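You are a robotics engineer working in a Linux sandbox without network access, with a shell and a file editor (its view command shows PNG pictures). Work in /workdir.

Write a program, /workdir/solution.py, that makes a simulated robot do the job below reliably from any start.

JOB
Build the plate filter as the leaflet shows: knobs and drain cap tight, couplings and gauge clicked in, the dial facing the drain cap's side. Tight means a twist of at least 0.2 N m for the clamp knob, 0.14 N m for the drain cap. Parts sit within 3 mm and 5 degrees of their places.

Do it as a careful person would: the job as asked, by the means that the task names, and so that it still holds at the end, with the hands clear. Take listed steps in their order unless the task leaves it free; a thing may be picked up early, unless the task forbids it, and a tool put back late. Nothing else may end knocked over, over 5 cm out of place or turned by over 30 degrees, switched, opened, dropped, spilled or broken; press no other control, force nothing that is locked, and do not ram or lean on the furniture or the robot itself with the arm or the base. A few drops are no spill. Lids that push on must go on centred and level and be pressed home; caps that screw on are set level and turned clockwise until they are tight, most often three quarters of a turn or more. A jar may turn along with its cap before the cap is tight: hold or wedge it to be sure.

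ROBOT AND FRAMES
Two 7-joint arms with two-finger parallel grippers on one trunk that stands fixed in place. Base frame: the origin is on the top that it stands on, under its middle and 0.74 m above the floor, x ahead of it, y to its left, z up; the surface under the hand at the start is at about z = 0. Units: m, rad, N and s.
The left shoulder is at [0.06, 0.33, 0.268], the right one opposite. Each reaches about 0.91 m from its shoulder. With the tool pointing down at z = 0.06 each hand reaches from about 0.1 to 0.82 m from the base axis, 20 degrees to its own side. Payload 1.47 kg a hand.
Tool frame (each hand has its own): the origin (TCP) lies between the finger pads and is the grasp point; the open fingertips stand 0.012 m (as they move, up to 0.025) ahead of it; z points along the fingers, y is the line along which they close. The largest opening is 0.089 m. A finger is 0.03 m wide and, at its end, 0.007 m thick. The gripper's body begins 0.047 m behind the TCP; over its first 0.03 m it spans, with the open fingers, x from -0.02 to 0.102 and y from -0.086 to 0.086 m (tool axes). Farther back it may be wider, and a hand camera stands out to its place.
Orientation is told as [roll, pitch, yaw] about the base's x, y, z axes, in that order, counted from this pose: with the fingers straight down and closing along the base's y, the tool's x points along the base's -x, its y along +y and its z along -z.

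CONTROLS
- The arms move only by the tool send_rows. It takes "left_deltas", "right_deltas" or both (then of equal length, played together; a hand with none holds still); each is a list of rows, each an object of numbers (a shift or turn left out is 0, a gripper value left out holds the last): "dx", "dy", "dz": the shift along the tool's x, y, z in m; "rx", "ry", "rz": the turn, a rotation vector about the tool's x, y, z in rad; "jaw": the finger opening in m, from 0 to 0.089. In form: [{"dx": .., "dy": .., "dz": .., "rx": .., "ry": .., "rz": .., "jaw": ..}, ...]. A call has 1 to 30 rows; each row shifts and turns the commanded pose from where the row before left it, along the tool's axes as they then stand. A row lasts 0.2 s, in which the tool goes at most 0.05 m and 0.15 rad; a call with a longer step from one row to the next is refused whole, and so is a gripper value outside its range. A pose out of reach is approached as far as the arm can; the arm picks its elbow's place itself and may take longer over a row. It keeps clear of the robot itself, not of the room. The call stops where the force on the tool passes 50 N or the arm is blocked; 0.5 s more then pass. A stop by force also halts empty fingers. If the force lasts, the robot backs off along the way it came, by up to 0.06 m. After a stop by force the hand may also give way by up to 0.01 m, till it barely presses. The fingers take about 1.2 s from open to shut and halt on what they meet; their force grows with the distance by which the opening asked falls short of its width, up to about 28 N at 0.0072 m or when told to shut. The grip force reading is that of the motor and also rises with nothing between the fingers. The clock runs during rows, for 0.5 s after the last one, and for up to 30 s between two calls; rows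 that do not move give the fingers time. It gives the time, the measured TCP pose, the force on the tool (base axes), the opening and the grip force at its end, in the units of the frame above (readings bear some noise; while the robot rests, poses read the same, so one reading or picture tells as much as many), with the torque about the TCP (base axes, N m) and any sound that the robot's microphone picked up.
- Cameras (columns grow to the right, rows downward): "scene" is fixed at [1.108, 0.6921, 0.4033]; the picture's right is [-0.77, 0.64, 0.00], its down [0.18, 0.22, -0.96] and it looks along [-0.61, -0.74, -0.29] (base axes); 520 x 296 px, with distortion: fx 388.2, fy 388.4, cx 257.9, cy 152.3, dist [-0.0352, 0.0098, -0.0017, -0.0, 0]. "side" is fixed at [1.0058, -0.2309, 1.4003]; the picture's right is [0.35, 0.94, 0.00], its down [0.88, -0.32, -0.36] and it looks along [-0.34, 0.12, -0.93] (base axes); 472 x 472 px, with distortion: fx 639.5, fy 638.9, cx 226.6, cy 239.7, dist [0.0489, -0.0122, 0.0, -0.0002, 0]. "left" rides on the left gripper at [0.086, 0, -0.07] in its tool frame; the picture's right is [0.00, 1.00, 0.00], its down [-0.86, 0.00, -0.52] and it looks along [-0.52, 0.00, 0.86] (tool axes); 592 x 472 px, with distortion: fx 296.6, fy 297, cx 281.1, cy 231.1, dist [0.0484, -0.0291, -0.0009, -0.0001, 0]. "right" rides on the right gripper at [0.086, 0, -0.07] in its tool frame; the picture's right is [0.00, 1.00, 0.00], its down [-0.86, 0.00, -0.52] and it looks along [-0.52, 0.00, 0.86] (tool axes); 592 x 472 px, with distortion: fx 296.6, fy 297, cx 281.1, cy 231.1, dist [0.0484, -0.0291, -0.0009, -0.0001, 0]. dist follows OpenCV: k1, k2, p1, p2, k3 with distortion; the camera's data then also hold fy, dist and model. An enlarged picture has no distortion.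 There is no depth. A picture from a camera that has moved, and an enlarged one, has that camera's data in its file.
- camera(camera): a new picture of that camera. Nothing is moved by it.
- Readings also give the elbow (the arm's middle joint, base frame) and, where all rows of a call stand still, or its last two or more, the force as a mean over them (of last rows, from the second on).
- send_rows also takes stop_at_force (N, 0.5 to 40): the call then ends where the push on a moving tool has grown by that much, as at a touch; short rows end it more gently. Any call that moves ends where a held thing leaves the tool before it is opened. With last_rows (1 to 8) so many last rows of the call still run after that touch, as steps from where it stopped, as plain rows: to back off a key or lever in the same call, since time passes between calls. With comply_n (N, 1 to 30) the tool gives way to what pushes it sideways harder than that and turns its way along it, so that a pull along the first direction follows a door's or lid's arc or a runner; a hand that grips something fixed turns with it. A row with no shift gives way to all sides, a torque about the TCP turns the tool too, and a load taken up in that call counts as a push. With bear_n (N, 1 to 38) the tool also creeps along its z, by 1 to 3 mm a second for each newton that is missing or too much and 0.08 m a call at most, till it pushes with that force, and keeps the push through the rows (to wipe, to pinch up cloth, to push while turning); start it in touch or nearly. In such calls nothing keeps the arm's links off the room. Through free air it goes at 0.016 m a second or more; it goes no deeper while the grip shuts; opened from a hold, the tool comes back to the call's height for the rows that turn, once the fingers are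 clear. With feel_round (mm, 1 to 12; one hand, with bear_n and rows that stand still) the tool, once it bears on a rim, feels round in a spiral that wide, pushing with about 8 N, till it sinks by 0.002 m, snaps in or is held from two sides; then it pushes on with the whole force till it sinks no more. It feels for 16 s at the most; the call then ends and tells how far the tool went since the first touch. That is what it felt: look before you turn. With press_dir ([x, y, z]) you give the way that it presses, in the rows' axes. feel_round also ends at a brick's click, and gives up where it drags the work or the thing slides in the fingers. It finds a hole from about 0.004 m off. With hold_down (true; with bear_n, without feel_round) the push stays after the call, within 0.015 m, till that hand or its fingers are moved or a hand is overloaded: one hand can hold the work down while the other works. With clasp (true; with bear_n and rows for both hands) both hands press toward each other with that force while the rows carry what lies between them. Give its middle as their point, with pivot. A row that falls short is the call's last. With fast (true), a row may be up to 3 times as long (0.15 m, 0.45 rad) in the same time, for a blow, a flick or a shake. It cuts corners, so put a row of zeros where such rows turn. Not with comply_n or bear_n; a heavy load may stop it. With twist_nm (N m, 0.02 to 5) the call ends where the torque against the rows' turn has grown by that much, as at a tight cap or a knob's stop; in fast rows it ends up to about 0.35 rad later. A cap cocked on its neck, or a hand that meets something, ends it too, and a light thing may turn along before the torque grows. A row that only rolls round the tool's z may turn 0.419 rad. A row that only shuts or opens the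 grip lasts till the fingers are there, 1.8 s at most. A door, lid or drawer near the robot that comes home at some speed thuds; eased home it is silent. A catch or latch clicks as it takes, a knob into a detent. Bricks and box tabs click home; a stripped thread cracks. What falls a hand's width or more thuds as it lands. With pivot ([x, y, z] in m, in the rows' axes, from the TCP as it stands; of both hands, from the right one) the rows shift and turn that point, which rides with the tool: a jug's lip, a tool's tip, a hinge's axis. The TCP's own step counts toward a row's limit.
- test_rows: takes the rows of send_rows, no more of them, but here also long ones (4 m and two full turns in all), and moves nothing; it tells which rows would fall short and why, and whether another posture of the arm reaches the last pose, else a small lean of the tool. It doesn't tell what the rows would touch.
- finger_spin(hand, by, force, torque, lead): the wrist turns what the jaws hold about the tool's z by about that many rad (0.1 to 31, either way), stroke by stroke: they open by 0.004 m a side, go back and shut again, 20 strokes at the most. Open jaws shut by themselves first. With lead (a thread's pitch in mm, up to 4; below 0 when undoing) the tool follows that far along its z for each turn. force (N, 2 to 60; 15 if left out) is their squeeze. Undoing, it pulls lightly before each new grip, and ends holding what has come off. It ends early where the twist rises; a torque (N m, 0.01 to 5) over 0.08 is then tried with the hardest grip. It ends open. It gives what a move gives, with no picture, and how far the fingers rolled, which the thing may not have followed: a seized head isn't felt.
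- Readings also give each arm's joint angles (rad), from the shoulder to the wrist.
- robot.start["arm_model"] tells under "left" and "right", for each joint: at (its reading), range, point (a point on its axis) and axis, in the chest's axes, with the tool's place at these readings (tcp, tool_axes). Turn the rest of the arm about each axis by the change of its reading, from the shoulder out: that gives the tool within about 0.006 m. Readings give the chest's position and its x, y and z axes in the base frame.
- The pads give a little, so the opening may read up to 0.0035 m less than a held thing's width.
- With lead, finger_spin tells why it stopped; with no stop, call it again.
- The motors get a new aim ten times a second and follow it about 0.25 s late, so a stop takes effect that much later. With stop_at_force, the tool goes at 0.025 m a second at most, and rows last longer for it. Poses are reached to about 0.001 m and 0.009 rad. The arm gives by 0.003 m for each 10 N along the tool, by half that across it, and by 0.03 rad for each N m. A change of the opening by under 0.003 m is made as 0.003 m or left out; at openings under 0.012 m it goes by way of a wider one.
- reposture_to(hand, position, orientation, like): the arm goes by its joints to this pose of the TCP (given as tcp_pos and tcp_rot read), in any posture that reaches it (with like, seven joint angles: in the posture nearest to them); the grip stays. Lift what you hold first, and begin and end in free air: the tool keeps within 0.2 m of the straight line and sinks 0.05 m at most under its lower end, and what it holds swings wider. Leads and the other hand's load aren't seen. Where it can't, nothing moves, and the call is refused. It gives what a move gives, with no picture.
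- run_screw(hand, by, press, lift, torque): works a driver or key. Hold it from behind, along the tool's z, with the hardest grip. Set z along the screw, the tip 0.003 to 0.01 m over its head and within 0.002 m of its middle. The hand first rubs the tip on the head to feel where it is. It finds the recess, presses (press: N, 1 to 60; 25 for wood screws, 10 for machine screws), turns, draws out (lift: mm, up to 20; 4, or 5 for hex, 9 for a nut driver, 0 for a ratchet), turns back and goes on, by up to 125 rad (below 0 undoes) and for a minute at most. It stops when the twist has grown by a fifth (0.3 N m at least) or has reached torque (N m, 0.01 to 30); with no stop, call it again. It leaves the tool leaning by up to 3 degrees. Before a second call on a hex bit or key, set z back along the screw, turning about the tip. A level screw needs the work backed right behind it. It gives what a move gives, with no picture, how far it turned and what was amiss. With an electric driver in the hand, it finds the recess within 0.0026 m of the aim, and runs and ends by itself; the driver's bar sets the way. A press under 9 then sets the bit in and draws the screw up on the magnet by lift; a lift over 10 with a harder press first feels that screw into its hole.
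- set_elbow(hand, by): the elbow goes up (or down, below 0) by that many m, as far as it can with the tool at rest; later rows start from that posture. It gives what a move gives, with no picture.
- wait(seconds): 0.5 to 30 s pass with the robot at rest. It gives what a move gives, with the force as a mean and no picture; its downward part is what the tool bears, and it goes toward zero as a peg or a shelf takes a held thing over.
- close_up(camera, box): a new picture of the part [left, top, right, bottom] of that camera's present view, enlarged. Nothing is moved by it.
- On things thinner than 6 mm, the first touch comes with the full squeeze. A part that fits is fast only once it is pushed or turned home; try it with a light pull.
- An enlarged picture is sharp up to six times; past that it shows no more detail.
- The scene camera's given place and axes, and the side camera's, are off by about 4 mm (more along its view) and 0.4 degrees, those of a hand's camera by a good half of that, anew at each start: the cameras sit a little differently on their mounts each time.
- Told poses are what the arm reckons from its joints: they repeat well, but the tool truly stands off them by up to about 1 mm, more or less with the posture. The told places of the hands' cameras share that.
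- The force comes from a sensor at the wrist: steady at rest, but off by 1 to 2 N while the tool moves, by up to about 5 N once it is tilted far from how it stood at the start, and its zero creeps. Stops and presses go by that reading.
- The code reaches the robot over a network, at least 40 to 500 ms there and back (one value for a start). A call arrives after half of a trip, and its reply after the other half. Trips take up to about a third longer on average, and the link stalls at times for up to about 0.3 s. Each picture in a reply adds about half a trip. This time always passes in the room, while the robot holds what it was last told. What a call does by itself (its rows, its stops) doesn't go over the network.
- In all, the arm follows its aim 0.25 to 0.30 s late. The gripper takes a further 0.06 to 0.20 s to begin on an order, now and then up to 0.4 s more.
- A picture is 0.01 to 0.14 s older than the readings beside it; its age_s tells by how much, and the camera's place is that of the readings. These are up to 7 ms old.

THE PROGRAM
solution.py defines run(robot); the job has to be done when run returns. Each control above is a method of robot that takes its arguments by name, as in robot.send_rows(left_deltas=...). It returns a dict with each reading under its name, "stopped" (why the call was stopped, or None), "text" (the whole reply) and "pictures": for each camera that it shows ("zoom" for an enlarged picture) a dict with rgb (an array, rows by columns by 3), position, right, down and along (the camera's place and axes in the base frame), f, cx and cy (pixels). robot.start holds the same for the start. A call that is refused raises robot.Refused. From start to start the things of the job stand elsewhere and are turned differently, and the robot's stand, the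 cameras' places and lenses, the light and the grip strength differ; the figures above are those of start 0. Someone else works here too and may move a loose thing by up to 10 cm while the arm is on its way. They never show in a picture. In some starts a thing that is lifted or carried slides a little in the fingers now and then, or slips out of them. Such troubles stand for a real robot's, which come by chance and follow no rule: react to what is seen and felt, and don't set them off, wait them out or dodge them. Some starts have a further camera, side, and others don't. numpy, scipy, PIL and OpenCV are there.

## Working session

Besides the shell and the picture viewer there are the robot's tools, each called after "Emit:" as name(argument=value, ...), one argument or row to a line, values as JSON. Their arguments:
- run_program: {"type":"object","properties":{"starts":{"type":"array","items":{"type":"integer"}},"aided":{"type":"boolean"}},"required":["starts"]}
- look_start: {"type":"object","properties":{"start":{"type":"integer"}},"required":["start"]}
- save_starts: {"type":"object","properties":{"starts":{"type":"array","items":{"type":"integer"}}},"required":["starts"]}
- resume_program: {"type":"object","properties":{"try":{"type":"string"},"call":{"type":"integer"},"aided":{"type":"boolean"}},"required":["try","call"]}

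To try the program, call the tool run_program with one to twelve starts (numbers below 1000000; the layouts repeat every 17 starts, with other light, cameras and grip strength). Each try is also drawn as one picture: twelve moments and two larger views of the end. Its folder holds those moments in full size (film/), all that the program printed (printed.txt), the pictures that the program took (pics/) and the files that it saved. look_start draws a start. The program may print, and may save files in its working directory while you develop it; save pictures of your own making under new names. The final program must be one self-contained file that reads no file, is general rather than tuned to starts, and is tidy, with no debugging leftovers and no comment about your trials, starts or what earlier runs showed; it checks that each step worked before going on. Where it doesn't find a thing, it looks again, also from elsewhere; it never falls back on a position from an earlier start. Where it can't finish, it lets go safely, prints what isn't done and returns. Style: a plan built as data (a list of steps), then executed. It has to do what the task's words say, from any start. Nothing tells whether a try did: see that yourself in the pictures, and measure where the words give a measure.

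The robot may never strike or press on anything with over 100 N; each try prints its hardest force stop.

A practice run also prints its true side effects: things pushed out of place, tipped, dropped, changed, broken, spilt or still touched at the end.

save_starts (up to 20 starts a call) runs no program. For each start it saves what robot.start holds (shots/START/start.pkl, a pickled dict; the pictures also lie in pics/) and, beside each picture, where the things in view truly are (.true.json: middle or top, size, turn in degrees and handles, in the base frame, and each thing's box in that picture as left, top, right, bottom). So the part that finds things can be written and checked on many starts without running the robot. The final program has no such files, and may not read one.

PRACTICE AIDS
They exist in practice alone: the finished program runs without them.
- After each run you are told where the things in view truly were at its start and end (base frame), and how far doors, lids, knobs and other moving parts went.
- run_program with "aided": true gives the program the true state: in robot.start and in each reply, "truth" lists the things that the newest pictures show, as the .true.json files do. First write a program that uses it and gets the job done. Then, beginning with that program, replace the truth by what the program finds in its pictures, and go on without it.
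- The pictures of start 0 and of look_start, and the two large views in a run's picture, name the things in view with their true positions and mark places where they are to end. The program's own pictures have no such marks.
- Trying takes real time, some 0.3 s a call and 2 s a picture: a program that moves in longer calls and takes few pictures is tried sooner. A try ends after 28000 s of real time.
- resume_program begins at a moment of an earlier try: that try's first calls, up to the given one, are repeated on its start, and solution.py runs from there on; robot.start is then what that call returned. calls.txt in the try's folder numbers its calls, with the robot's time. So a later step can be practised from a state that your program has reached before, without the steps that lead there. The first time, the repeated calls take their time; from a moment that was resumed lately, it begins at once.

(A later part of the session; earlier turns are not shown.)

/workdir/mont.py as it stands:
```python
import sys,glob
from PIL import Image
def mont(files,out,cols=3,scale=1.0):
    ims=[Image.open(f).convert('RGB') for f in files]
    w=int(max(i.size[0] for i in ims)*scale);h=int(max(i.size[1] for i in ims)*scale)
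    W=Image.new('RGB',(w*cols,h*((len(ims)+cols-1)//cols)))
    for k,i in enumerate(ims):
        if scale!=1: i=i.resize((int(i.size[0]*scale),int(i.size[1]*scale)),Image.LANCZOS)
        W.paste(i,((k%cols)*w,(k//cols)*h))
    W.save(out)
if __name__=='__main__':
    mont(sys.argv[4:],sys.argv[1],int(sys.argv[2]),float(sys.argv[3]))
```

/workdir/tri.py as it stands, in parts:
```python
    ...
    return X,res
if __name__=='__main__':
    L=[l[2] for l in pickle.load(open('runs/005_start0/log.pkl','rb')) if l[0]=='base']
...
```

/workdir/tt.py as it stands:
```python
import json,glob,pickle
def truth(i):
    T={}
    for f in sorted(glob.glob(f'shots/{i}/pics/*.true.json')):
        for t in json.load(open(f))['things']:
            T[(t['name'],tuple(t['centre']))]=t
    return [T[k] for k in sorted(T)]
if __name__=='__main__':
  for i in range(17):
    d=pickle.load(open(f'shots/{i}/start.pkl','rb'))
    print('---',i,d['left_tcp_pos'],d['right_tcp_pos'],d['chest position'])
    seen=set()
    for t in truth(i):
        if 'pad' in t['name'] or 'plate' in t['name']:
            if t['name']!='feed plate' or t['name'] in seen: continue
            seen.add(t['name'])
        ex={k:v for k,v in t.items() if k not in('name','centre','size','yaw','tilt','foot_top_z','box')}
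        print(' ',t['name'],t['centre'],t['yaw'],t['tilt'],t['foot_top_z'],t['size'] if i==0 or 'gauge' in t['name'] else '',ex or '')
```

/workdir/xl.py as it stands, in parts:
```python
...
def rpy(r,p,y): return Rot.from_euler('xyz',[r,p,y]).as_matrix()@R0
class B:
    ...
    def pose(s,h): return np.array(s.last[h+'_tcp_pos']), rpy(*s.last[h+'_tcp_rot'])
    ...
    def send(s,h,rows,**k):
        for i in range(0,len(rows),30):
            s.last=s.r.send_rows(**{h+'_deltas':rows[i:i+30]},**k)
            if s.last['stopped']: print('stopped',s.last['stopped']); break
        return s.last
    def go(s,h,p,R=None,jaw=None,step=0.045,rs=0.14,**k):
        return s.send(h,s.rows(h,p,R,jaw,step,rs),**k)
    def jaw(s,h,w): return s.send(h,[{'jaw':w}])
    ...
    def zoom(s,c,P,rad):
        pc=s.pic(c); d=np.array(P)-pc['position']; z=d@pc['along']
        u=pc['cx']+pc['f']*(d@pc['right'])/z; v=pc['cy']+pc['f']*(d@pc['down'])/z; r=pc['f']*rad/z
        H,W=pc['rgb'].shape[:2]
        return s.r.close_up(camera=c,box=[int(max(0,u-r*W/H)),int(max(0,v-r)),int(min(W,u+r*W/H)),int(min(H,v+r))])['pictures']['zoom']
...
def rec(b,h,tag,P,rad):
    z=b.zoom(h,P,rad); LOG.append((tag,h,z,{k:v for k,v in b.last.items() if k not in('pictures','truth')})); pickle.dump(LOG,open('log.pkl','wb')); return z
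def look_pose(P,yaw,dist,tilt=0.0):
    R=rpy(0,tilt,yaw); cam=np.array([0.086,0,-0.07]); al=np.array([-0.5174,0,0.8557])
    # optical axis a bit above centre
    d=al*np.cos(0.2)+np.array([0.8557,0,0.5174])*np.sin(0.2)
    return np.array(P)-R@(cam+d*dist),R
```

```bash
cd /workdir
cat > solution.py <<'E'
import sys,os; sys.path.insert(0,'/workdir')
from xl import *
def run(robot):
    b=B(robot)
    def short(h,tag): l=b.last; print(tag,l['clock'],l[h+'_tcp_pos'],l[h+'_tcp_rot'],l[h+'_ft_force'],l['stopped'] or '')
    b.go('left',[0.45,0.35,0.3],rpy(0,0,0.0))
    b.go('right',[0.56,-0.34,0.10],rpy(0,0,-1.57)); short('right','at')
    for row in [{'dz':0.0}]*2+[{'dx':0.0003}]*4+[{'dx':-0.0003}]*4+[{'dy':0.0005}]*3+[{'dy':-0.0005}]*3+[{'dz':0.0005}]*2+[{'dz':-0.0005}]*2+[{'rz':0.004}]*2+[{'rz':-0.004}]*2:
        b.send('right',[row]); short('right',str(row))
    r=robot.wait(seconds=1); b.last=r; short('right','wait')
    print(robot.close_up(camera='right',box=[0,0,592,472]).keys())
    def views(h,tag,C,rad,lst):
        s=1 if h=='left' else -1
        for yaw,dist,tilt in lst:
            p,R=look_pose(C,s*yaw,dist,tilt); 
            Ra=b.pose(h)[1]
            if np.linalg.norm(Rot.from_matrix(Ra.T@R).as_rotvec())>2.2: b.go(h,(p+b.pose(h)[0])/2+[0,0,0.03],rpy(0,0,s*1.57))
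            b.go(h,p,R); rec(b,h,tag,C,rad)
    V=((0,0.17,0),(0,0.2,-0.5),(1.57,0.17,0),(3.0,0.17,0))
    b.go('right',[0.56,-0.34,0.2],rpy(0,0,-1.57))
    views('right','base',[0.53,-0.08,0.05],0.085,((0,0.3,0),(0,0.3,-0.4),(1.57,0.27,0.0),(1.57,0.3,0.35),(3.0,0.27,0)))
    b.go('right',[0.5,-0.34,0.2],rpy(0,0,-1.57))
    views('right','feed',[0.535,-0.415,0.022],0.058,V)
    views('right','drain',[0.635,-0.415,0.022],0.058,V[:3])
    views('right','head',[0.435,-0.27,0.03],0.058,V)
    b.go('right',[0.45,-0.34,0.3],rpy(0,0,-1.57))
    views('left','base',[0.53,-0.08,0.05],0.085,((0,0.3,0),(0,0.3,-0.4),(1.57,0.27,0.0),(1.57,0.3,-0.35),(3.0,0.27,0)))
    b.go('left',[0.5,0.1,0.2],rpy(0,0,1.57))
    views('left','knob',[0.475,0.163,0.023],0.03,V)
    views('left','cap',[0.589,0.289,0.017],0.03,V)
    views('left','pad',[0.565,0.15,0.019],0.035,V[:3])
    views('left','red',[0.649,-0.007,0.018],0.033,V[:3])
    views('left','holder',[0.43,0.14,0.016],0.03,V[:3])
    views('left','gauge',[0.395,0.32,0.016],0.05,V)
    for w in (0.089,0.056,0.03,0.015):
        b.go('left',[0.5,0.29,0.045],rpy(0,0,1.57),jaw=w); b.jaw('left',w)
        b.send('left',[{'dz':0.002}]*15,stop_at_force=3); short('left','touch %.3f'%w); b.last=robot.wait(seconds=0.5); short('left','')
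        b.send('left',[{'dz':-0.01}]); short('left','up')
E
```

```text
(no output)
```

Emit:
run_program(
  starts=[0],
  aided=true,
)

```text
start 0: the program ran to its end; ended at 187 s after 181 calls; force stops 0; side effects: none; picture: runs/006_start0/film.png
truly, at the start (base frame, m): feed plate middle [0.535, -0.27, 0.021], turned 90.0 degrees; coarse pad middle [0.645, 0.23, 0.019], turned 90.0 degrees; drain plate middle [0.635, -0.415, 0.021], turned 90.0 degrees; coarse pad middle [0.565, 0.07, 0.019], turned 90.0 degrees; feed plate middle [0.435, -0.415, 0.021], turned 90.0 degrees; fine pad middle [0.645, 0.07, 0.019], turned 90.0 degrees; drain plate middle [0.635, -0.27, 0.021], turned 90.0 degrees; fine pad middle [0.565, 0.15, 0.019], turned 90.0 degrees; feed plate middle [0.535, -0.415, 0.021], turned 90.0 degrees; fine pad middle [0.645, 0.15, 0.019], turned 90.0 degrees; filter head middle [0.435, -0.27, 0.03], turned 90.0 degrees; clamp knob middle [0.709, 0.142, 0.015], turned 55.0 degrees; clamp knob middle [0.475, 0.163, 0.023], turned 49.0 degrees; inlet coupling middle [0.649, -0.007, 0.018], turned 124.0 degrees; outlet coupling middle [0.636, -0.074, 0.018], turned -36.0 degrees; drain cap middle [0.589, 0.289, 0.017], turned 161.0 degrees
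truly, at the end (base frame, m): feed plate middle [0.535, -0.27, 0.021], turned 90.0 degrees; coarse pad middle [0.645, 0.23, 0.019], turned 90.0 degrees; drain plate middle [0.635, -0.415, 0.021], turned 90.0 degrees; coarse pad middle [0.565, 0.07, 0.019], turned 90.0 degrees; feed plate middle [0.435, -0.415, 0.021], turned 90.0 degrees; fine pad middle [0.645, 0.07, 0.019], turned 90.0 degrees; drain plate middle [0.635, -0.27, 0.021], turned 90.0 degrees; fine pad middle [0.565, 0.15, 0.019], turned 90.0 degrees; feed plate middle [0.535, -0.415, 0.021], turned 90.0 degrees; fine pad middle [0.645, 0.15, 0.019], turned 90.0 degrees; filter head middle [0.435, -0.27, 0.03], turned 90.0 degrees; clamp knob middle [0.709, 0.142, 0.015], turned 55.0 degrees; clamp knob middle [0.475, 0.163, 0.023], turned 49.0 degrees; inlet coupling middle [0.646, -0.009, 0.018], turned -146.0 degrees; outlet coupling middle [0.634, -0.077, 0.018], turned -125.0 degrees; drain cap middle [0.589, 0.289, 0.017], turned 161.0 degrees
 0.1] 
{'rz': -0.004} 24.8 [0.5594, -0.3396, 0.1006] [0.0, 0.005, -1.571] [0.0, 0.0, 0.0] 
wait 26.3 [0.5593, -0.3396, 0.1005] [0.0, 0.005, -1.571] [0.0, 0.0, 0.1] 
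dict_keys(['stopped', 'text', '1.00 times; it has an f, cx and cy of its own', 'truth', 'pictures'])
stopped stopped in row 14 (left hand): the force on the tool changed by as much as was asked; the commanded pose now lies on the row's line, as far along as the tool got
touch 0.089 166.0 [0.4994, 0.2899, 0.0205] [0.0, 0.009, 1.574] [-0.1, 0.0, -0.4] stopped in row 14 (left hand): the force on the tool changed by as much as was asked; the commanded pose now lies on the row's line, as far along as the tool got
 167.0 [0.4994, 0.2899, 0.0205] [0.0, 0.009, 1.574] [0.0, 0.3, 0.0] 
up 167.8 [0.4994, 0.2903, 0.0301] [-0.002, 0.009, 1.574] [-0.4, 0.0, -0.8] 
stopped stopped in row 10 (left hand): the force on the tool changed by as much as was asked; the commanded pose now lies on the row's line, as far along as the tool got
touch 0.056 172.5 [0.5004, 0.2897, 0.0302] [0.0, -0.002, 1.565] [0.1, 0.3, -0.4] stopped in row 10 (left hand): the force on the tool changed by as much as was asked; the commanded pose now lies on the row's line, as far along as the tool got
 173.7 [0.5003, 0.2897, 0.0302] [0.0, -0.004, 1.565] [-0.2, 0.2, -0.1] 
up 174.5 [0.4998, 0.2893, 0.0398] [0.0, -0.004, 1.565] [-0.4, 0.1, -0.8] 
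stopped stopped in row 8 (left hand): the force on the tool changed by as much as was asked; the commanded pose now lies on the row's line, as far along as the tool got
touch 0.030 178.9 [0.5003, 0.2906, 0.0331] [0.0, -0.002, 1.574] [-0.3, 0.3, -0.2] stopped in row 8 (left hand): the force on the tool changed by as much as was asked; the commanded pose now lies on the row's line, as far along as the tool got
 179.9 [0.5003, 0.2905, 0.0331] [0.0, -0.004, 1.574] [-0.2, 0.3, -0.6] 
up 180.8 [0.5001, 0.2902, 0.0428] [0.0, -0.004, 1.574] [-0.2, 0.4, -0.6] 
stopped stopped in row 8 (left hand): the force on the tool changed by as much as was asked; the commanded pose now lies on the row's line, as far along as the tool got
touch 0.015 185.0 [0.5006, 0.2903, 0.0334] [0.005, 0.004, 1.566] [-0.6, 0.1, -0.1] stopped in row 8 (left hand): the force on the tool changed by as much as was asked; the commanded pose now lies on the row's line, as far along as the tool got
 186.1 [0.5007, 0.2903, 0.0334] [0.005, 0.004, 1.566] [-0.5, 0.5, -0.4] 
up 186.9 [0.5004, 0.29, 0.0438] [0.005, 0.004, 1.566] [-0.3, 0.0, -0.6]
```

```bash
cd /workdir; d=$(ls -d runs/* | tail -1); head -30 $d/printed.txt | cut -c1-200; f=($(ls $d/pics/*zoom.png)); python3 mont.py v/a.png 6 0.5 ${f[@]:6:11} ${f[@]:22:30}
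```

```text
at 5.4 [0.5601, -0.3396, 0.0996] [-0.002, 0.005, -1.575] [-0.1, 0.1, 0.2] 
{'dz': 0.0} 6.2 [0.5597, -0.3397, 0.1] [0.0, 0.005, -1.573] [-0.1, 0.0, 0.0] 
{'dz': 0.0} 7.0 [0.5597, -0.3397, 0.1] [0.0, 0.005, -1.573] [-0.2, 0.0, 0.1] 
{'dx': 0.0003} 7.8 [0.5598, -0.3397, 0.1] [0.0, 0.005, -1.573] [-0.1, 0.1, 0.1] 
{'dx': 0.0003} 8.6 [0.5598, -0.3397, 0.1] [0.0, 0.005, -1.573] [-0.1, 0.0, 0.1] 
{'dx': 0.0003} 9.4 [0.5605, -0.3389, 0.0997] [0.0, 0.005, -1.573] [-0.2, -0.1, 0.1] 
{'dx': 0.0003} 10.2 [0.5605, -0.339, 0.0997] [0.0, 0.005, -1.573] [-0.3, -0.1, 0.2] 
{'dx': -0.0003} 11.1 [0.5605, -0.339, 0.0997] [0.0, 0.005, -1.573] [-0.2, 0.0, 0.2] 
{'dx': -0.0003} 11.9 [0.5599, -0.3399, 0.0999] [0.0, 0.005, -1.573] [0.0, 0.0, 0.2] 
{'dx': -0.0003} 12.7 [0.5599, -0.3398, 0.0999] [0.0, 0.005, -1.573] [-0.1, -0.2, 0.1] 
{'dx': -0.0003} 13.5 [0.5599, -0.3399, 0.0999] [0.0, 0.005, -1.573] [0.0, -0.1, 0.1] 
{'dy': 0.0005} 14.3 [0.5604, -0.3405, 0.0998] [0.0, 0.005, -1.573] [-0.2, -0.1, 0.1] 
{'dy': 0.0005} 15.1 [0.5605, -0.3404, 0.0998] [0.0, 0.005, -1.573] [-0.1, 0.1, 0.1] 
{'dy': 0.0005} 15.9 [0.5611, -0.3396, 0.0998] [0.0, 0.005, -1.573] [-0.1, 0.0, 0.1] 
{'dy': -0.0005} 16.7 [0.5611, -0.3396, 0.0997] [0.0, 0.005, -1.573] [0.0, 0.1, 0.0] 
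{'dy': -0.0005} 17.5 [0.5604, -0.3405, 0.0995] [0.0, 0.005, -1.573] [0.0, 0.1, -0.1] 
{'dy': -0.0005} 18.3 [0.5598, -0.3397, 0.0998] [0.0, 0.005, -1.571] [0.0, 0.1, 0.1] 
{'dz': 0.0005} 19.1 [0.5597, -0.3398, 0.0998] [0.0, 0.005, -1.573] [0.1, -0.2, 0.1] 
{'dz': 0.0005} 19.9 [0.5598, -0.3397, 0.0987] [0.0, 0.005, -1.573] [0.0, 0.0, 0.1] 
{'dz': -0.0005} 20.8 [0.5595, -0.3397, 0.0996] [0.0, 0.005, -1.571] [0.0, -0.1, 0.1] 
{'dz': -0.0005} 21.6 [0.5596, -0.3397, 0.0996] [0.0, 0.005, -1.573] [0.0, 0.0, 0.1] 
{'rz': 0.004} 22.4 [0.5596, -0.3397, 0.0996] [0.0, 0.005, -1.573] [0.0, 0.0, 0.1] 
{'rz': 0.004} 23.2 [0.5596, -0.3397, 0.0996] [0.0, 0.005, -1.581] [0.1, 0.0, 0.1] 
{'rz': -0.004} 24.0 [0.5596, -0.3397, 0.0995] [0.0, 0.005, -1.581] [0.2, 0.0, 0.1] 
{'rz': -0.004} 24.8 [0.5594, -0.3396, 0.1006] [0.0, 0.005, -1.571] [0.0, 0.0, 0.0] 
wait 26.3 [0.5593, -0.3396, 0.1005] [0.0, 0.005, -1.571] [0.0, 0.0, 0.1] 
dict_keys(['stopped', 'text', '1.00 times; it has an f, cx and cy of its own', 'truth', 'pictures'])
stopped stopped in row 14 (left hand): the force on the tool changed by as much as was asked; the commanded pose now lies on the row's line, as far along as the tool got
touch 0.089 166.0 [0.4994, 0.2899, 0.0205] [0.0, 0.009, 1.574] [-0.1, 0.0, -0.4] stopped in row 14 (left hand): the force on the tool changed by as much as was asked; the commanded pose now lies on th
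 167.0 [0.4994, 0.2899, 0.0205] [0.0, 0.009, 1.574] [0.0, 0.3, 0.0] 
```

View /workdir/v/a.png

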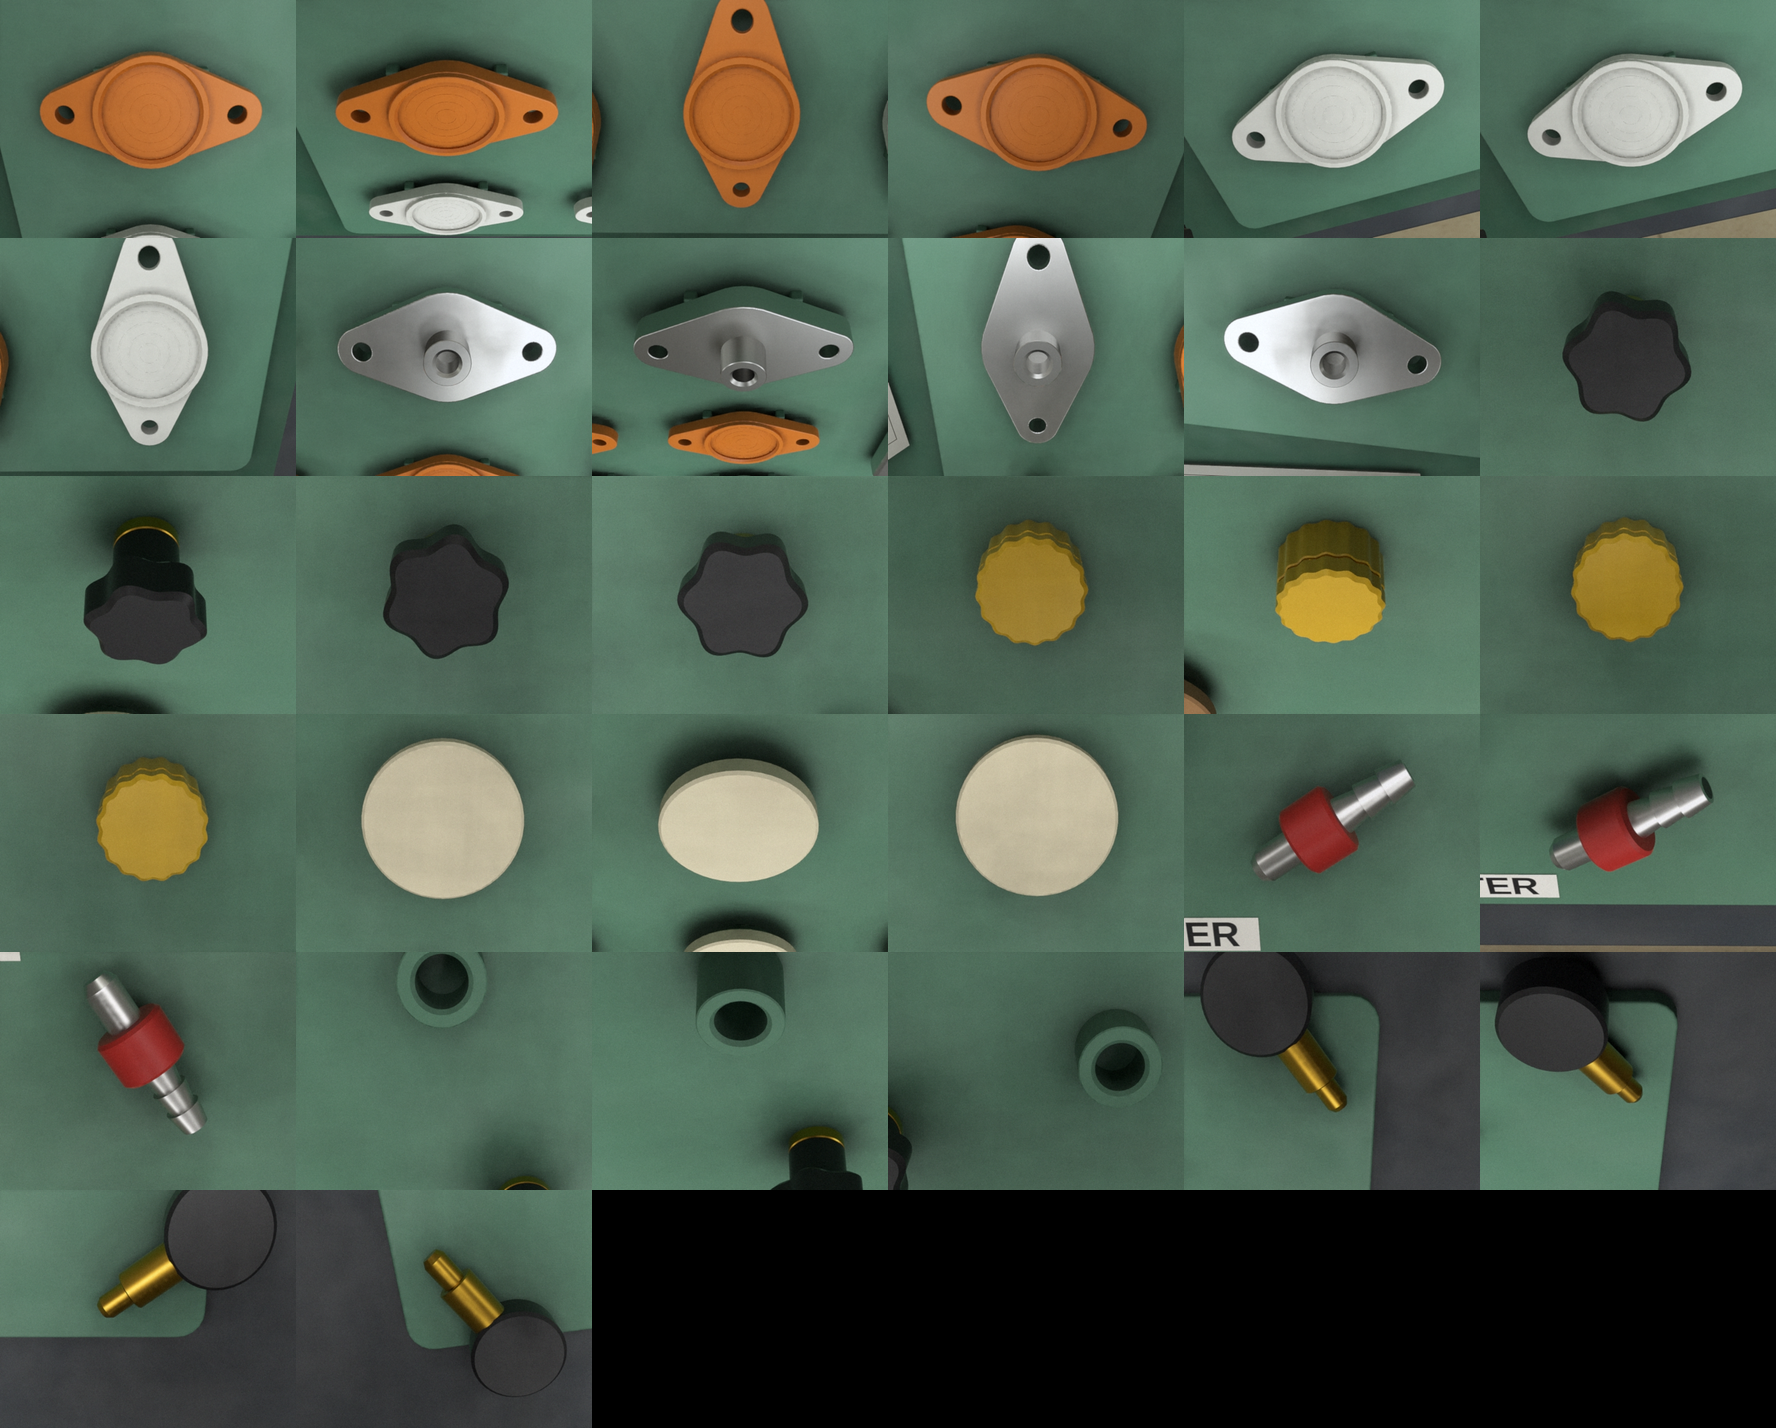

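```bash
cd /workdir
mkdir -p src && cat > src/a_geometry.py <<'E'
import itertools
from dataclasses import dataclass, field

import cv2
import numpy as np
from scipy.spatial.transform import Rotation

MM = 0.001
X, Y, Z = np.eye(3)


# ---------------------------------------------------------------- geometry

def unit(v):
    return v / np.maximum(np.linalg.norm(v, axis=-1, keepdims=True), 1e-12)


def turn(rotvec):
    return Rotation.from_rotvec(rotvec).as_matrix()


def rotvec_of(R):
    return Rotation.from_matrix(R).as_rotvec()


def frame(R=np.eye(3), p=(0, 0, 0)):
    T = np.eye(4)
    T[:3, :3], T[:3, 3] = R, p
    return T


def shifted(T, by):
    return frame(T[:3, :3], T[:3, 3] + by)


def inverse(T):
    return frame(T[:3, :3].T, -T[:3, :3].T @ T[:3, 3])


def apply(T, points):
    return np.asarray(points) @ T[:3, :3].T + T[:3, 3]


def heading(angle):
    return np.array([np.cos(angle), np.sin(angle), 0.0])


def angle_between(a, b):
    return float(np.arccos(np.clip(unit(a) @ unit(b), -1, 1)))


def swing(a, b):
    """The shortest rotation that takes direction a to direction b."""
    return turn(unit(np.cross(a, b)) * angle_between(a, b))


def axes_from(z, y):
    """Right-handed axes with this z, and a y as near as can be to the one given."""
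    x = unit(np.cross(y, z))
    return np.column_stack([x, np.cross(unit(z), x), unit(z)])


def flat_distance(a, b):
    return float(np.hypot(a[0] - b[0], a[1] - b[1]))
E
cat > src/b_shapes.py <<'E'


# ---------------------------------------------------------------- shapes of the kit

def circle(radius, centre=(0, 0), lobes=0, depth=0.0):
    a = np.linspace(0, 2 * np.pi, int(np.clip(radius * 3.3, 20, 72)), endpoint=False)
    r = radius + depth * np.cos(lobes * a)
    return np.column_stack([r * np.cos(a), r * np.sin(a)]) + centre


def lozenge(waist, end, span, count=96):
    """Outline round a middle circle and two end circles that lie on the y axis."""
    points = np.vstack([circle(waist), circle(end, (0, span)), circle(end, (0, -span))])
    hull = points[cv2.convexHull(points.astype(np.float32), returnPoints=False)[:, 0]]
    hull = np.vstack([hull, hull[:1]])
    run = np.concatenate([[0], np.cumsum(np.linalg.norm(np.diff(hull, axis=0), axis=1))])
    at = np.linspace(0, run[-1], count, endpoint=False)
    return np.column_stack([np.interp(at, run, hull[:, k]) for k in (0, 1)])


def rectangle(x0, x1, y0, y1, per_side=14):
    corners = np.array([(x0, y0), (x1, y0), (x1, y1), (x0, y1), (x0, y0)], float)
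    return np.vstack([np.linspace(a, b, per_side, endpoint=False) for a, b in itertools.pairwise(corners)])


class Shape:
    """A thing as solids and visible edges. It is described in mm, z up as built, and kept in m."""

    def __init__(self, middle):
        self.middle = Z * middle * MM
        self.cones, self.prisms = [], []
        self.points, self.tangents, self.skin = np.empty((0, 3)), np.empty((0, 3)), np.empty((0, 3))

    def edge(self, outline, height, place=np.eye(4)):
        points = apply(place, np.column_stack([outline, np.full(len(outline), height)]) * MM)
        self.points = np.vstack([self.points, points])
        self.tangents = np.vstack([self.tangents, unit(np.roll(points, -1, 0) - np.roll(points, 1, 0))])
        return self

    def cone(self, r0, h0, r1, h1, place=np.eye(4), outlined=True):
        self.cones.append((place, r0 * MM, h0 * MM, r1 * MM, h1 * MM, outlined))
        for t in np.linspace(0, 1, 2 + int((h1 - h0) / 5)):
            ring = circle(r0 + t * (r1 - r0))[::2]
            ring = np.column_stack([ring, np.full(len(ring), h0 + t * (h1 - h0))])
            self.skin = np.vstack([self.skin, apply(place, ring * MM)])
        return self

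    def prism(self, outline, h0, h1):
        side = np.roll(outline, -1, 0) - outline
        normals = unit(np.column_stack([side[:, 1], -side[:, 0]]))
        normals *= np.sign(np.sum(normals * (outline - outline.mean(0)), axis=1))[:, None]
        normals = normals[::3]
        self.prisms.append((normals, np.max(outline @ normals.T, axis=0) * MM, h0 * MM, h1 * MM))
        for h in (h0, h1):
            self.skin = np.vstack([self.skin, np.column_stack([outline, np.full(len(outline), h)]) * MM])
        return self

    def distance(self, points):
        """Signed distance from the solids, short rather than long near their corners."""
        d = np.full(points.shape[:-1], np.inf)
        for place, r0, h0, r1, h1, _ in self.cones:
            q = (points - place[:3, 3]) @ place[:3, :3]
            h = q[..., 2]
            side = np.hypot(q[..., 0], q[..., 1]) - (r0 + (r1 - r0) * np.clip((h - h0) / (h1 - h0), 0, 1))
            d = np.minimum(d, np.maximum(side, np.maximum(h0 - h, h - h1)))
        for normals, offsets, h0, h1 in self.prisms:
            h = points[..., 2]
            side = np.max(points[..., :2] @ normals.T - offsets, axis=-1)
            d = np.minimum(d, np.maximum(side, np.maximum(h0 - h, h - h1)))
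        return d

    def hides(self, points, eye, skip=0.5 * MM):
        steps = np.concatenate([skip * 1.7 ** np.arange(5), np.arange(7, 75, 4) * MM])
        rays = points[:, None] + unit(eye - points)[:, None] * steps[None, :, None]
        return np.any(self.distance(rays) < -0.12 * MM, axis=1)

    def edges_from(self, eye):
        """All edge points with their tangents: the fixed edges, and the outlines of the round parts."""
        points, tangents = [self.points], [self.tangents]
        for place, r0, h0, r1, h1, outlined in self.cones:
            e = (eye - place[:3, 3]) @ place[:3, :3]
            slope = (r1 - r0) / (h1 - h0)
            cosine = (r0 + slope * (e[2] - h0)) / max(np.hypot(e[0], e[1]), 1e-9)
            if not outlined or abs(cosine) > 0.9:
                continue
            count = int(np.clip((h1 - h0) / (1.6 * MM), 2, 20))
            t = (np.arange(count)[:, None] + 0.5) / count
            for sign in (-1, 1):
                out = heading(np.arctan2(e[1], e[0]) + sign * np.arccos(cosine))
                a, b = apply(place, [out * r0 + Z * h0, out * r1 + Z * h1])
                points.append(a + t * (b - a))
                tangents.append(np.tile(unit(b - a), (count, 1)))
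        return np.vstack(points), np.vstack(tangents)


def at(x, y):
    return frame(p=(x * MM, y * MM, 0))
E
cat > src/c_fit.py <<'E'


# ---------------------------------------------------------------- fitting shapes to pictures

def fingertip(opening):
    """How far the fingertips stand ahead of the TCP at this opening."""
    return float(np.sqrt(0.0547 ** 2 - (opening / 2 - 0.0095) ** 2)) - 0.0294


def finger_boxes(opening):
    """The fingers and their links as (middle, half size) in the tool frame."""
    tip, w = fingertip(opening), opening / 2
    spans = [((-0.015, w, tip - 0.04), (0.015, w + 0.007, tip)),
             ((-0.009, w, tip - 0.04), (0.009, w + 0.013, tip - 0.007)),
             ((-0.014, w, -0.05), (0.014, w + 0.02, tip - 0.035)),
             ((-0.007, w, -0.08), (0.007, w + 0.046, tip - 0.05))]
    return [((np.add(lo, hi) / 2) * (1, side, 1), np.subtract(hi, lo) / 2) for lo, hi in spans for side in (-1, 1)]


class View:
    """An undistorted picture of a hand camera, with the hand's pose and opening when it was taken."""

    def __init__(self, picture, mount_error, tool, opening):
        self.rgb = np.asarray(picture["rgb"])
        self.f, self.centre = picture["f"], np.array([picture["cx"], picture["cy"]])
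        axes = np.column_stack([picture["right"], picture["down"], picture["along"]])
        self.told = frame(Rotation.from_matrix(axes).as_matrix(), picture["position"])
        self.camera = self.told @ mount_error
        self.tool, self.opening = tool, opening
        self.tones = cv2.GaussianBlur(np.sqrt(self.rgb.astype(np.float32) + 4), (0, 0), 0.9)
        self.in_the_way = []

    @property
    def eye(self):
        return self.camera[:3, 3]

    def project(self, points):
        q = apply(inverse(self.camera), points)
        depth = np.maximum(q[..., 2], 1e-3)
        return self.f * q[..., :2] / depth[..., None] + self.centre, depth

    def on_level(self, pixels, height):
        """Where the rays of these pixels meet a level plane."""
        q = (np.asarray(pixels, float) - self.centre) / self.f
        rays = np.concatenate([q, np.ones_like(q[..., :1])], axis=-1) @ self.camera[:3, :3].T
        return self.eye + rays * ((height - self.eye[2]) / np.minimum(rays[..., 2:], -1e-3))

    def shows(self, points):
        """Which points lie in the picture, hidden neither by a finger nor by a known thing."""
        pixels, _ = self.project(points)
        seen = np.all((pixels > 3) & (pixels < np.array(self.rgb.shape[1::-1]) - 4), axis=1)
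        to_tool = inverse(self.tool)
        eye = apply(to_tool, self.eye)
        rays = apply(to_tool, points) - eye + 1e-9
        for middle, half in finger_boxes(self.opening + 2 * MM):
            half = half + (MM, 0, MM)
            a, b = (middle - half - eye) / rays, (middle + half - eye) / rays
            near, far = np.minimum(a, b).max(axis=1), np.maximum(a, b).min(axis=1)
            seen &= ~((near < far) & (near < 1))
        for shape, pose in self.in_the_way:
            q, e = apply(inverse(pose), points), apply(inverse(pose), self.eye)
            way = unit(e - q)
            nearest = np.maximum(np.sum((shape.middle - q) * way, axis=1), 0)
            steps = np.maximum(nearest[:, None] + np.arange(-56, 57, 4) * MM, 2 * MM)
            seen &= np.all(shape.distance(q[:, None] + way[:, None] * steps[..., None]) > 0.5 * MM, axis=1)
        return seen

    def sample(self, image, pixels):
        pixels = pixels.astype(np.float32)
        return cv2.remap(image, pixels[..., 0], pixels[..., 1], cv2.INTER_LINEAR, borderMode=cv2.BORDER_REPLICATE)


class EdgeMatch:
    """A shape's visible edge points in one view, each with the picture's edges found across it."""

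    PEAKS = 5

    def __init__(self, shape, pose, view, reach):
        self.view = view
        eye = apply(inverse(pose), view.eye)
        points, tangents = shape.edges_from(eye)
        keep = view.shows(apply(pose, points))
        keep[keep] = ~shape.hides(points[keep], eye)
        self.points = points[keep]
        self.count = len(self.points)
        if not self.count:
            return
        pixels, depth = view.project(apply(pose, self.points))
        along = unit(view.project(apply(pose, self.points + 1e-4 * tangents[keep]))[0] - pixels)
        self.normals = along[:, ::-1] * (1, -1)
        self.pixel_size = depth / view.f
        half = int(np.clip(reach / np.median(self.pixel_size), 5, 70))
        across = pixels[:, None] + np.arange(-half, half + 1)[None, :, None] * self.normals[:, None]
        profile = sum(view.sample(view.tones, across + k * along[:, None]) for k in (-2, -1, 0, 1, 2)) / 5
        slope = np.linalg.norm(profile[:, 2:] - profile[:, :-2], axis=2) / 2
        a, b, c = slope[:, :-2], slope[:, 1:-1], slope[:, 2:]
        peaks = np.where((b >= a) & (b > c), b, 0)
        best = np.argsort(-peaks, axis=1)[:, :self.PEAKS]
        a, b, c, peaks = (np.take_along_axis(m, best, 1) for m in (a, b, c, peaks))
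        offsets = best + 2 - half + np.clip((a - c) / np.minimum(2 * (a - 2 * b + c), -1e-6), -0.5, 0.5)
        self.found = np.sum(pixels * self.normals, axis=1)[:, None] + offsets
        self.strength = peaks ** 2 / (peaks ** 2 + 0.25 ** 2) * (0.6 + 0.4 * peaks / (peaks.max(1, keepdims=True) + 1e-6))

    def pull(self, pose, scale):
        """Per point: how far off the picture's edge is (m), how sure that is, and the way it is measured."""
        world = apply(pose, self.points)
        pixels, _ = self.view.project(world)
        gaps = (self.found - np.sum(pixels * self.normals, axis=1)[:, None]) * self.pixel_size[:, None]
        scale = np.maximum(scale, 0.8 * self.pixel_size)[:, None]
        votes = self.strength * np.exp(-0.5 * (gaps / scale) ** 2)
        total = votes.sum(axis=1)
        slant = -np.sum(self.normals * (pixels - self.view.centre), axis=1) / self.view.f
        way = np.column_stack([self.normals, slant]) @ self.view.camera[:3, :3].T
        return np.sum(votes * gaps, axis=1) / (total + 1e-9), total / (total + 0.2), votes.max(axis=1), world, way


COARSE = (3 * MM, 1.6 * MM, 0.8 * MM, 0.4 * MM, 0.25 * MM)
FINE = COARSE[1:]


def fit(shape, pose, views, slack, scales=COARSE, calibrate=False):
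    """Move a shape's pose till its edges lie on those of the pictures. Gives the pose and a score, 0 to 1.

    slack holds how far the first guess may be off: three shifts and three turns along the base's axes.
    With calibrate, the views' common camera mounting is corrected as well.
    """
    slack = np.concatenate([slack, [4 * MM] * 3, [0.008] * 3] if calibrate else [slack])
    gone, score = np.zeros(len(slack)), 0.0
    for scale in scales:
        matches = [m for m in (EdgeMatch(shape, pose, v, 3 * scale) for v in views) if m.count]
        if sum(m.count for m in matches) < 15:
            return pose, 0.0
        for _ in range(5):
            middle = apply(pose, shape.middle)
            normal, push, support = np.diag(slack ** -2.0), -gone / slack ** 2, []
            for m in matches:
                gap, weight, vote, world, way = m.pull(pose, scale)
                J = [way, np.cross(world - middle, way)]
                if calibrate:
                    axes = m.view.camera[:3, :3]
                    J += [-way @ axes, -np.cross(world - m.view.eye, way) @ axes]
                J = np.hstack(J)
                weight = weight / (2.5 * scale) ** 2
                normal = normal + J.T @ (J * weight[:, None])
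                push = push + J.T @ (gap * weight)
                support.append(vote)
            step = np.linalg.solve(normal, push)
            gone += step
            R = turn(step[3:6])
            pose = frame(R, middle + step[:3] - R @ middle) @ pose
            if calibrate:
                for view in views:
                    view.camera = view.camera @ frame(turn(step[9:]), step[6:9])
            score = float(np.concatenate(support).mean())
    return pose, score
E
cat > dims.py <<'E'
import pickle,sys,time
for f in ('a_geometry','b_shapes','c_fit'): exec(open(f'src/{f}.py').read())
from xl import rpy
from PIL import Image
LOG=pickle.load(open('runs/006_start0/log.pkl','rb'))
def views(tag,h,E=np.eye(4)):
    return [View(z,E,frame(rpy(*l[h+'_tcp_rot']),l[h+'_tcp_pos']),l[h+'_width']) for t,hh,z,l in LOG if t==tag and hh==h]
def overlay(shape,pose,v,scale=1):
    m=EdgeMatch(shape,pose,v,0.001); im=cv2.resize(v.rgb,None,fx=scale,fy=scale).copy()
    if m.count:
        px,_=v.project(apply(pose,m.points)); vote=m.pull(pose,0.0003)[2]
        for p,w in zip(px,vote): cv2.circle(im,tuple(int(round(x)) for x in (p+0.5)*scale-0.5),1,(0,255,255) if w>0.4 else (255,0,255),-1)
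    return im
def fitdims(make,d,pose,V,slack,calibrate=False):
    d=dict(d); keys=[k for k in d if not k.startswith('_')]
    pose,s=fit(make(d),pose,V,slack,calibrate=calibrate)
    for scale in (0.0008,0.0005,0.0005,0.0003,0.0003,0.0002,0.0002):
        sh=make(d); A=[];b=[]
        for v in V:
            m=EdgeMatch(sh,pose,v,3*scale)
            if not m.count: continue
            eye=apply(inverse(pose),v.eye); P0=sh.edges_from(eye)[0]
            idx=[int(np.argmin(np.abs(P0-p).sum(1))) for p in m.points]
            gap,w,vote,world,way=m.pull(pose,scale)
            J=[way,np.cross(world-apply(pose,sh.middle),way)]
            for k in keys:
                P1=make({**d,k:d[k]+1e-3}).edges_from(eye)[0]
                if P1.shape!=P0.shape: P1=2*P0-make({**d,k:d[k]-1e-3}).edges_from(eye)[0]
                dP=np.clip((P1-P0)[idx]/1e-6,-2,2)
                J.append(np.sum((dP@pose[:3,:3].T)*way,1)[:,None])
            J=np.hstack(J); A.append(J*np.sqrt(w)[:,None]/0.001); b.append(gap*np.sqrt(w)/0.001)
        A.append(np.diag(1/np.concatenate([slack,[0.002]*len(keys)]))); b.append(np.zeros(6+len(keys)))
        x=np.linalg.lstsq(np.vstack(A),np.concatenate(b),rcond=None)[0]
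        for k,dx in zip(keys,x[6:]): d[k]+=dx*1000
        mid=apply(pose,sh.middle);R=turn(x[3:6]);pose=frame(R,mid+x[:3]-R@mid)@pose
        pose,s=fit(make(d),pose,V,slack,(scale,),calibrate=calibrate)
    return d,pose,s
def base(d):
    s=Shape(20)
    for y in (-1,1):
        p=at(d['sx'],y*d['sy']); s.cone(d['sr'],16,d['sr'],d['sh'],p).edge(circle(d['sr']),d['sh'],p).edge(circle(d['sr']),d['bh'],p).edge(circle(d['br']),d['bz'],p)
        p=at(0,y*d['ry']); s.cone(d['rr'],24,d['rr'],d['rh']-1.2,p).edge(circle(d['rt']),d['rh'],p)
    p=at(d['sx'],0); s.cone(d['dr'],16,d['dr'],d['dh']-1,p).edge(circle(d['dt']),d['dh'],p).edge(circle(d['db']),d['dh'],p)
    return s
def plate(d):
    s=Shape(5); o=lozenge(d['w'],d['e'],d['span']); s.prism(o,0,d['t']).edge(o,d['t']).edge(o,0)
    for y in(-1,1): s.edge(circle(d['hole'],(0,y*d['span'])),d['t'])
    s.edge(circle(d['ro']),d['rh']).edge(circle(d['ri']),d['rh']).edge(circle(d['rb']),d['rz'])
    return s
def head(d):
    s=Shape(10); o=lozenge(d['w'],d['e'],d['span']); s.prism(o,0,d['t']).edge(o,d['t']).edge(o,0)
    for y in(-1,1): s.edge(circle(d['hole'],(0,y*d['span'])),d['t'])
    s.cone(d['br'],d['t'],d['br'],d['bh']).edge(circle(d['br']),d['bh']).edge(circle(d['bi']),d['bh'])
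    return s
def pad(d):
    s=Shape(3); s.cone(d['r'],0.6,d['r'],d['h1']).edge(circle(d['r']),d['h1']).edge(circle(d['r']),d['h0']).edge(circle(d['rt']),d['h']); return s
def knob(d):
    s=Shape(20); s.cone(d['r'],0,d['r'],d['h1']).cone(12,d['h1'],12,d['h']-1,outlined=False).edge(circle(d['r']),d['hb']).edge(circle(d['r']),0)
    s.edge(circle(d['R'],lobes=6,depth=d['d']),d['h2']).edge(circle(d['R'],lobes=6,depth=d['d']),d['h1']).edge(circle(d['Rt'],lobes=6,depth=d['d']),d['h']); return s
def cap(d):
    s=Shape(8.5); s.cone(d['r'],0,d['r'],d['h']).edge(circle(d['rt']),d['h']).edge(circle(d['r']),0); return s
def coupling(d):
    s=Shape(22); s.cone(d['tr'],0,d['pr'],d['th']).cone(d['pr'],d['th'],d['pr'],d['c0']).cone(d['cr'],d['c0'],d['cr'],d['c1']).cone(d['b0'],d['c1'],d['b1'],d['L'])
    s.edge(circle(d['cr']),d['c0']).edge(circle(d['cr']),d['c1']).edge(circle(d['tr']),0).edge(circle(d['be']),d['L']); return s
def gauge(d):
    s=Shape(50); s.cone(d['tr'],0,d['pr'],d['th']).cone(d['pr'],d['th'],d['pr'],d['s0']).cone(d['sr'],d['s0'],d['sr'],d['c']-d['R']).edge(circle(d['sr']),d['s0']).edge(circle(d['tr']),0)
    p=frame(turn(Y*np.pi/2),Z*d['c']*MM); s.cone(d['R'],-d['hb'],d['R'],d['hf'],p).edge(circle(d['R']),-d['hb'],p).edge(circle(d['R']),d['hf'],p).edge(circle(d['Rb']),-d['hc'],p); return s
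def holder(d):
    s=Shape(7); s.cone(d['r'],0,d['r'],d['h']).edge(circle(d['r']),d['h']).edge(circle(d['ri']),d['hi']).edge(circle(d['r']),0); return s
if __name__=='__main__':
    E={}; ims=[]
    def rep(n,d,pose,s): print(n,'s=%.2f'%s,(pose[:3,3]*1000).round(1),Rotation.from_matrix(pose[:3,:3]).as_euler('xyz',degrees=True).round(1),{k:round(float(v),2) for k,v in d.items()})
    for h in('right','left'):
        V=views('base',h); t=time.time()
        d,pose,s=fitdims(base,dict(sx=66,sy=62,sr=10,sh=30,bh=16,br=5,bz=29,ry=42,rr=3.3,rh=120,rt=2.6,dr=7,dh=28,dt=6,db=3.5),frame(p=(0.5,-0.08,0.008)),V,[.004,.004,.002,.003,.003,.02],True)
        E[h]=inverse(V[0].told)@V[0].camera; rep(h,d,pose,s); print('  E',(E[h][:3,3]*1000).round(2),np.degrees(rotvec_of(E[h][:3,:3])).round(2),time.time()-t)
    ims.append(overlay(base(d),pose,V[1]))
    fl=[.003,.003,.003,.003,.003,.1]; fr=[.004,.004,.004,.1,.1,.1]
    for n,h,mk,d,pose,sl in [
      ('feed','right',plate,dict(w=28,e=12,span=42,t=8,hole=4.3,ro=27.3,ri=25,rh=11,rb=24,rz=8),frame(p=(.535,-.415,.015)),fl),
      ('drain','right',plate,dict(w=28,e=12,span=42,t=8,hole=4.3,ro=27.3,ri=25,rh=11,rb=24,rz=8),frame(p=(.635,-.415,.015)),fl),
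      ('head','right',head,dict(w=28,e=12,span=42,t=16,hole=4.6,br=10,bh=30,bi=6.5),frame(p=(.435,-.27,.015)),fl),
      ('pad','left',pad,dict(r=23,h1=5.2,h0=0.8,rt=22.2,h=6),frame(p=(.565,.15,.016)),fl),
      ('knob','left',knob,dict(r=8,h1=19,hb=3,h=30,R=12.8,d=1.2,h2=28.8,Rt=11.6),frame(turn(Z*np.radians(49)),(.475,.163,.008)),fl),
      ('cap','left',cap,dict(r=12.8,h=17,rt=12),frame(p=(.589,.289,.008)),fl),
      ('red','left',coupling,dict(tr=3.3,pr=4.6,th=2,c0=15.5,c1=28.5,cr=10,b0=4.5,b1=4.3,L=49,be=3.7),frame(axes_from(heading(2.16),Z),np.array((.647,-.008,.018))-heading(2.16)*.0245),fr),
      ('holder','left',holder,dict(r=10,h=14,ri=5.5,hi=13),frame(p=(.410,.14,.008)),[.01,.01,.002,.003,.003,.1]),
      ('gauge','left',gauge,dict(tr=3.3,pr=4.6,th=2,s0=15,sr=7,c=56,R=21,hb=7,hf=8,Rb=20,hc=8),None,fr)]:
        V=views(n,h,E[h])
        if n=='gauge':
            tip=V[0].on_level((2*(1340-1184),2*(1108-952)),.016);c=V[0].on_level((2*(1255-1184),2*(1005-952)),.024);c[2]=.016;print(tip,c)
            z=unit(c-tip);pose=frame(axes_from(z,np.cross(z,-Z)),c-z*.056)
        if n=='holder': c=V[2].on_level((2*(1120-888),2*(1066-952)),.022);pose=frame(p=(c[0],c[1],.008))
        d,pose,s=fitdims(mk,d,pose,V,np.array(sl)); rep(n,d,pose,s); ims.append(overlay(mk(d),pose,V[1 if n!='gauge' else 3]))
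    ims+= [ims[0]*0]*(-len(ims)%4)
    Image.fromarray(np.vstack([np.hstack(ims[i:i+4]) for i in range(0,len(ims),4)])).resize((1776,1071),Image.LANCZOS).save('v/a.png')
E
python3 dims.py
```

```text
right s=0.79 [499.7 -79.7  12.6] [-0.  -0.  -0.3] {'sx': 65.55, 'sy': 61.63, 'sr': 10.85, 'sh': 31.47, 'bh': 16.16, 'br': 5.0, 'bz': 29.0, 'ry': 41.84, 'rr': 3.81, 'rh': 119.32, 'rt': 2.99, 'dr': 6.66, 'dh': 27.48, 'dt': 6.71, 'db': 4.08}
  E [0.27 1.24 0.34] [-0.05 -0.36  0.19] 1.8770763874053955
left s=0.82 [499.9 -80.6  12.1] [-0.1 -0.  -0.3] {'sx': 65.6, 'sy': 61.61, 'sr': 10.81, 'sh': 31.47, 'bh': 16.12, 'br': 5.0, 'bz': 29.0, 'ry': 41.8, 'rr': 3.8, 'rh': 119.29, 'rt': 2.97, 'dr': 7.9, 'dh': 27.53, 'dt': 6.71, 'db': 3.94}
  E [1.06 1.63 5.65] [ 0.01 -0.25  0.23] 1.8480298519134521
feed s=0.56 [ 534.5 -414.9   15.1] [ 0.  -0.3 -0.3] {'w': 27.78, 'e': 11.85, 'span': 41.77, 't': 7.48, 'hole': 4.62, 'ro': 27.75, 'ri': 25.05, 'rh': 10.59, 'rb': 24.26, 'rz': 6.68}
drain s=0.63 [ 634.7 -414.9   14.7] [-0.1 -0.2 -0.3] {'w': 27.85, 'e': 11.86, 'span': 41.93, 't': 7.53, 'hole': 4.6, 'ro': 27.76, 'ri': 25.09, 'rh': 10.74, 'rb': 24.26, 'rz': 7.91}
head s=0.53 [ 434.5 -269.9   13.3] [ 0.  -0.1 -0.3] {'w': 27.49, 'e': 11.72, 'span': 41.73, 't': 15.44, 'hole': 4.7, 'br': 10.71, 'bh': 30.75, 'bi': 5.41}
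pad s=0.71 [564.7 149.5  16.2] [-0.1 -0.2  4.5] {'r': 22.79, 'h1': 5.39, 'h0': 1.13, 'rt': 22.79, 'h': 5.39}
knob s=0.31 [475.  162.8   8.5] [ 0.2 -0.1 27.1] {'r': 8.32, 'h1': 19.29, 'hb': 3.5, 'h': 29.58, 'R': 12.97, 'd': 0.26, 'h2': 28.43, 'Rt': 11.79}
cap s=0.45 [589.4 288.3   8.1] [-0.1 -0.2 -0.3] {'r': 12.78, 'h': 16.48, 'rt': 12.42}
red s=0.41 [662.7 -28.   18.4] [  91.9   -0.  -146.7] {'tr': 2.65, 'pr': 4.75, 'th': 2.69, 'c0': 14.59, 'c1': 28.03, 'cr': 9.67, 'b0': 4.75, 'b1': 3.66, 'L': 48.95, 'be': 3.65}
holder s=0.54 [409.8 139.9   7.4] [-0.   0.1 -0.2] {'r': 9.85, 'h': 16.53, 'ri': 5.5, 'hi': 13.0}
[0.41499033 0.32350282 0.016     ] [0.37055048 0.29289618 0.016     ]
gauge s=0.44 [413.8 323.5  17.8] [144.8  85.9  -0.5] {'tr': 2.8, 'pr': 4.74, 'th': 2.29, 's0': 14.08, 'sr': 7.81, 'c': 53.87, 'R': 20.31, 'hb': 8.41, 'hf': 7.97, 'Rb': 19.3, 'hc': 9.6}
```

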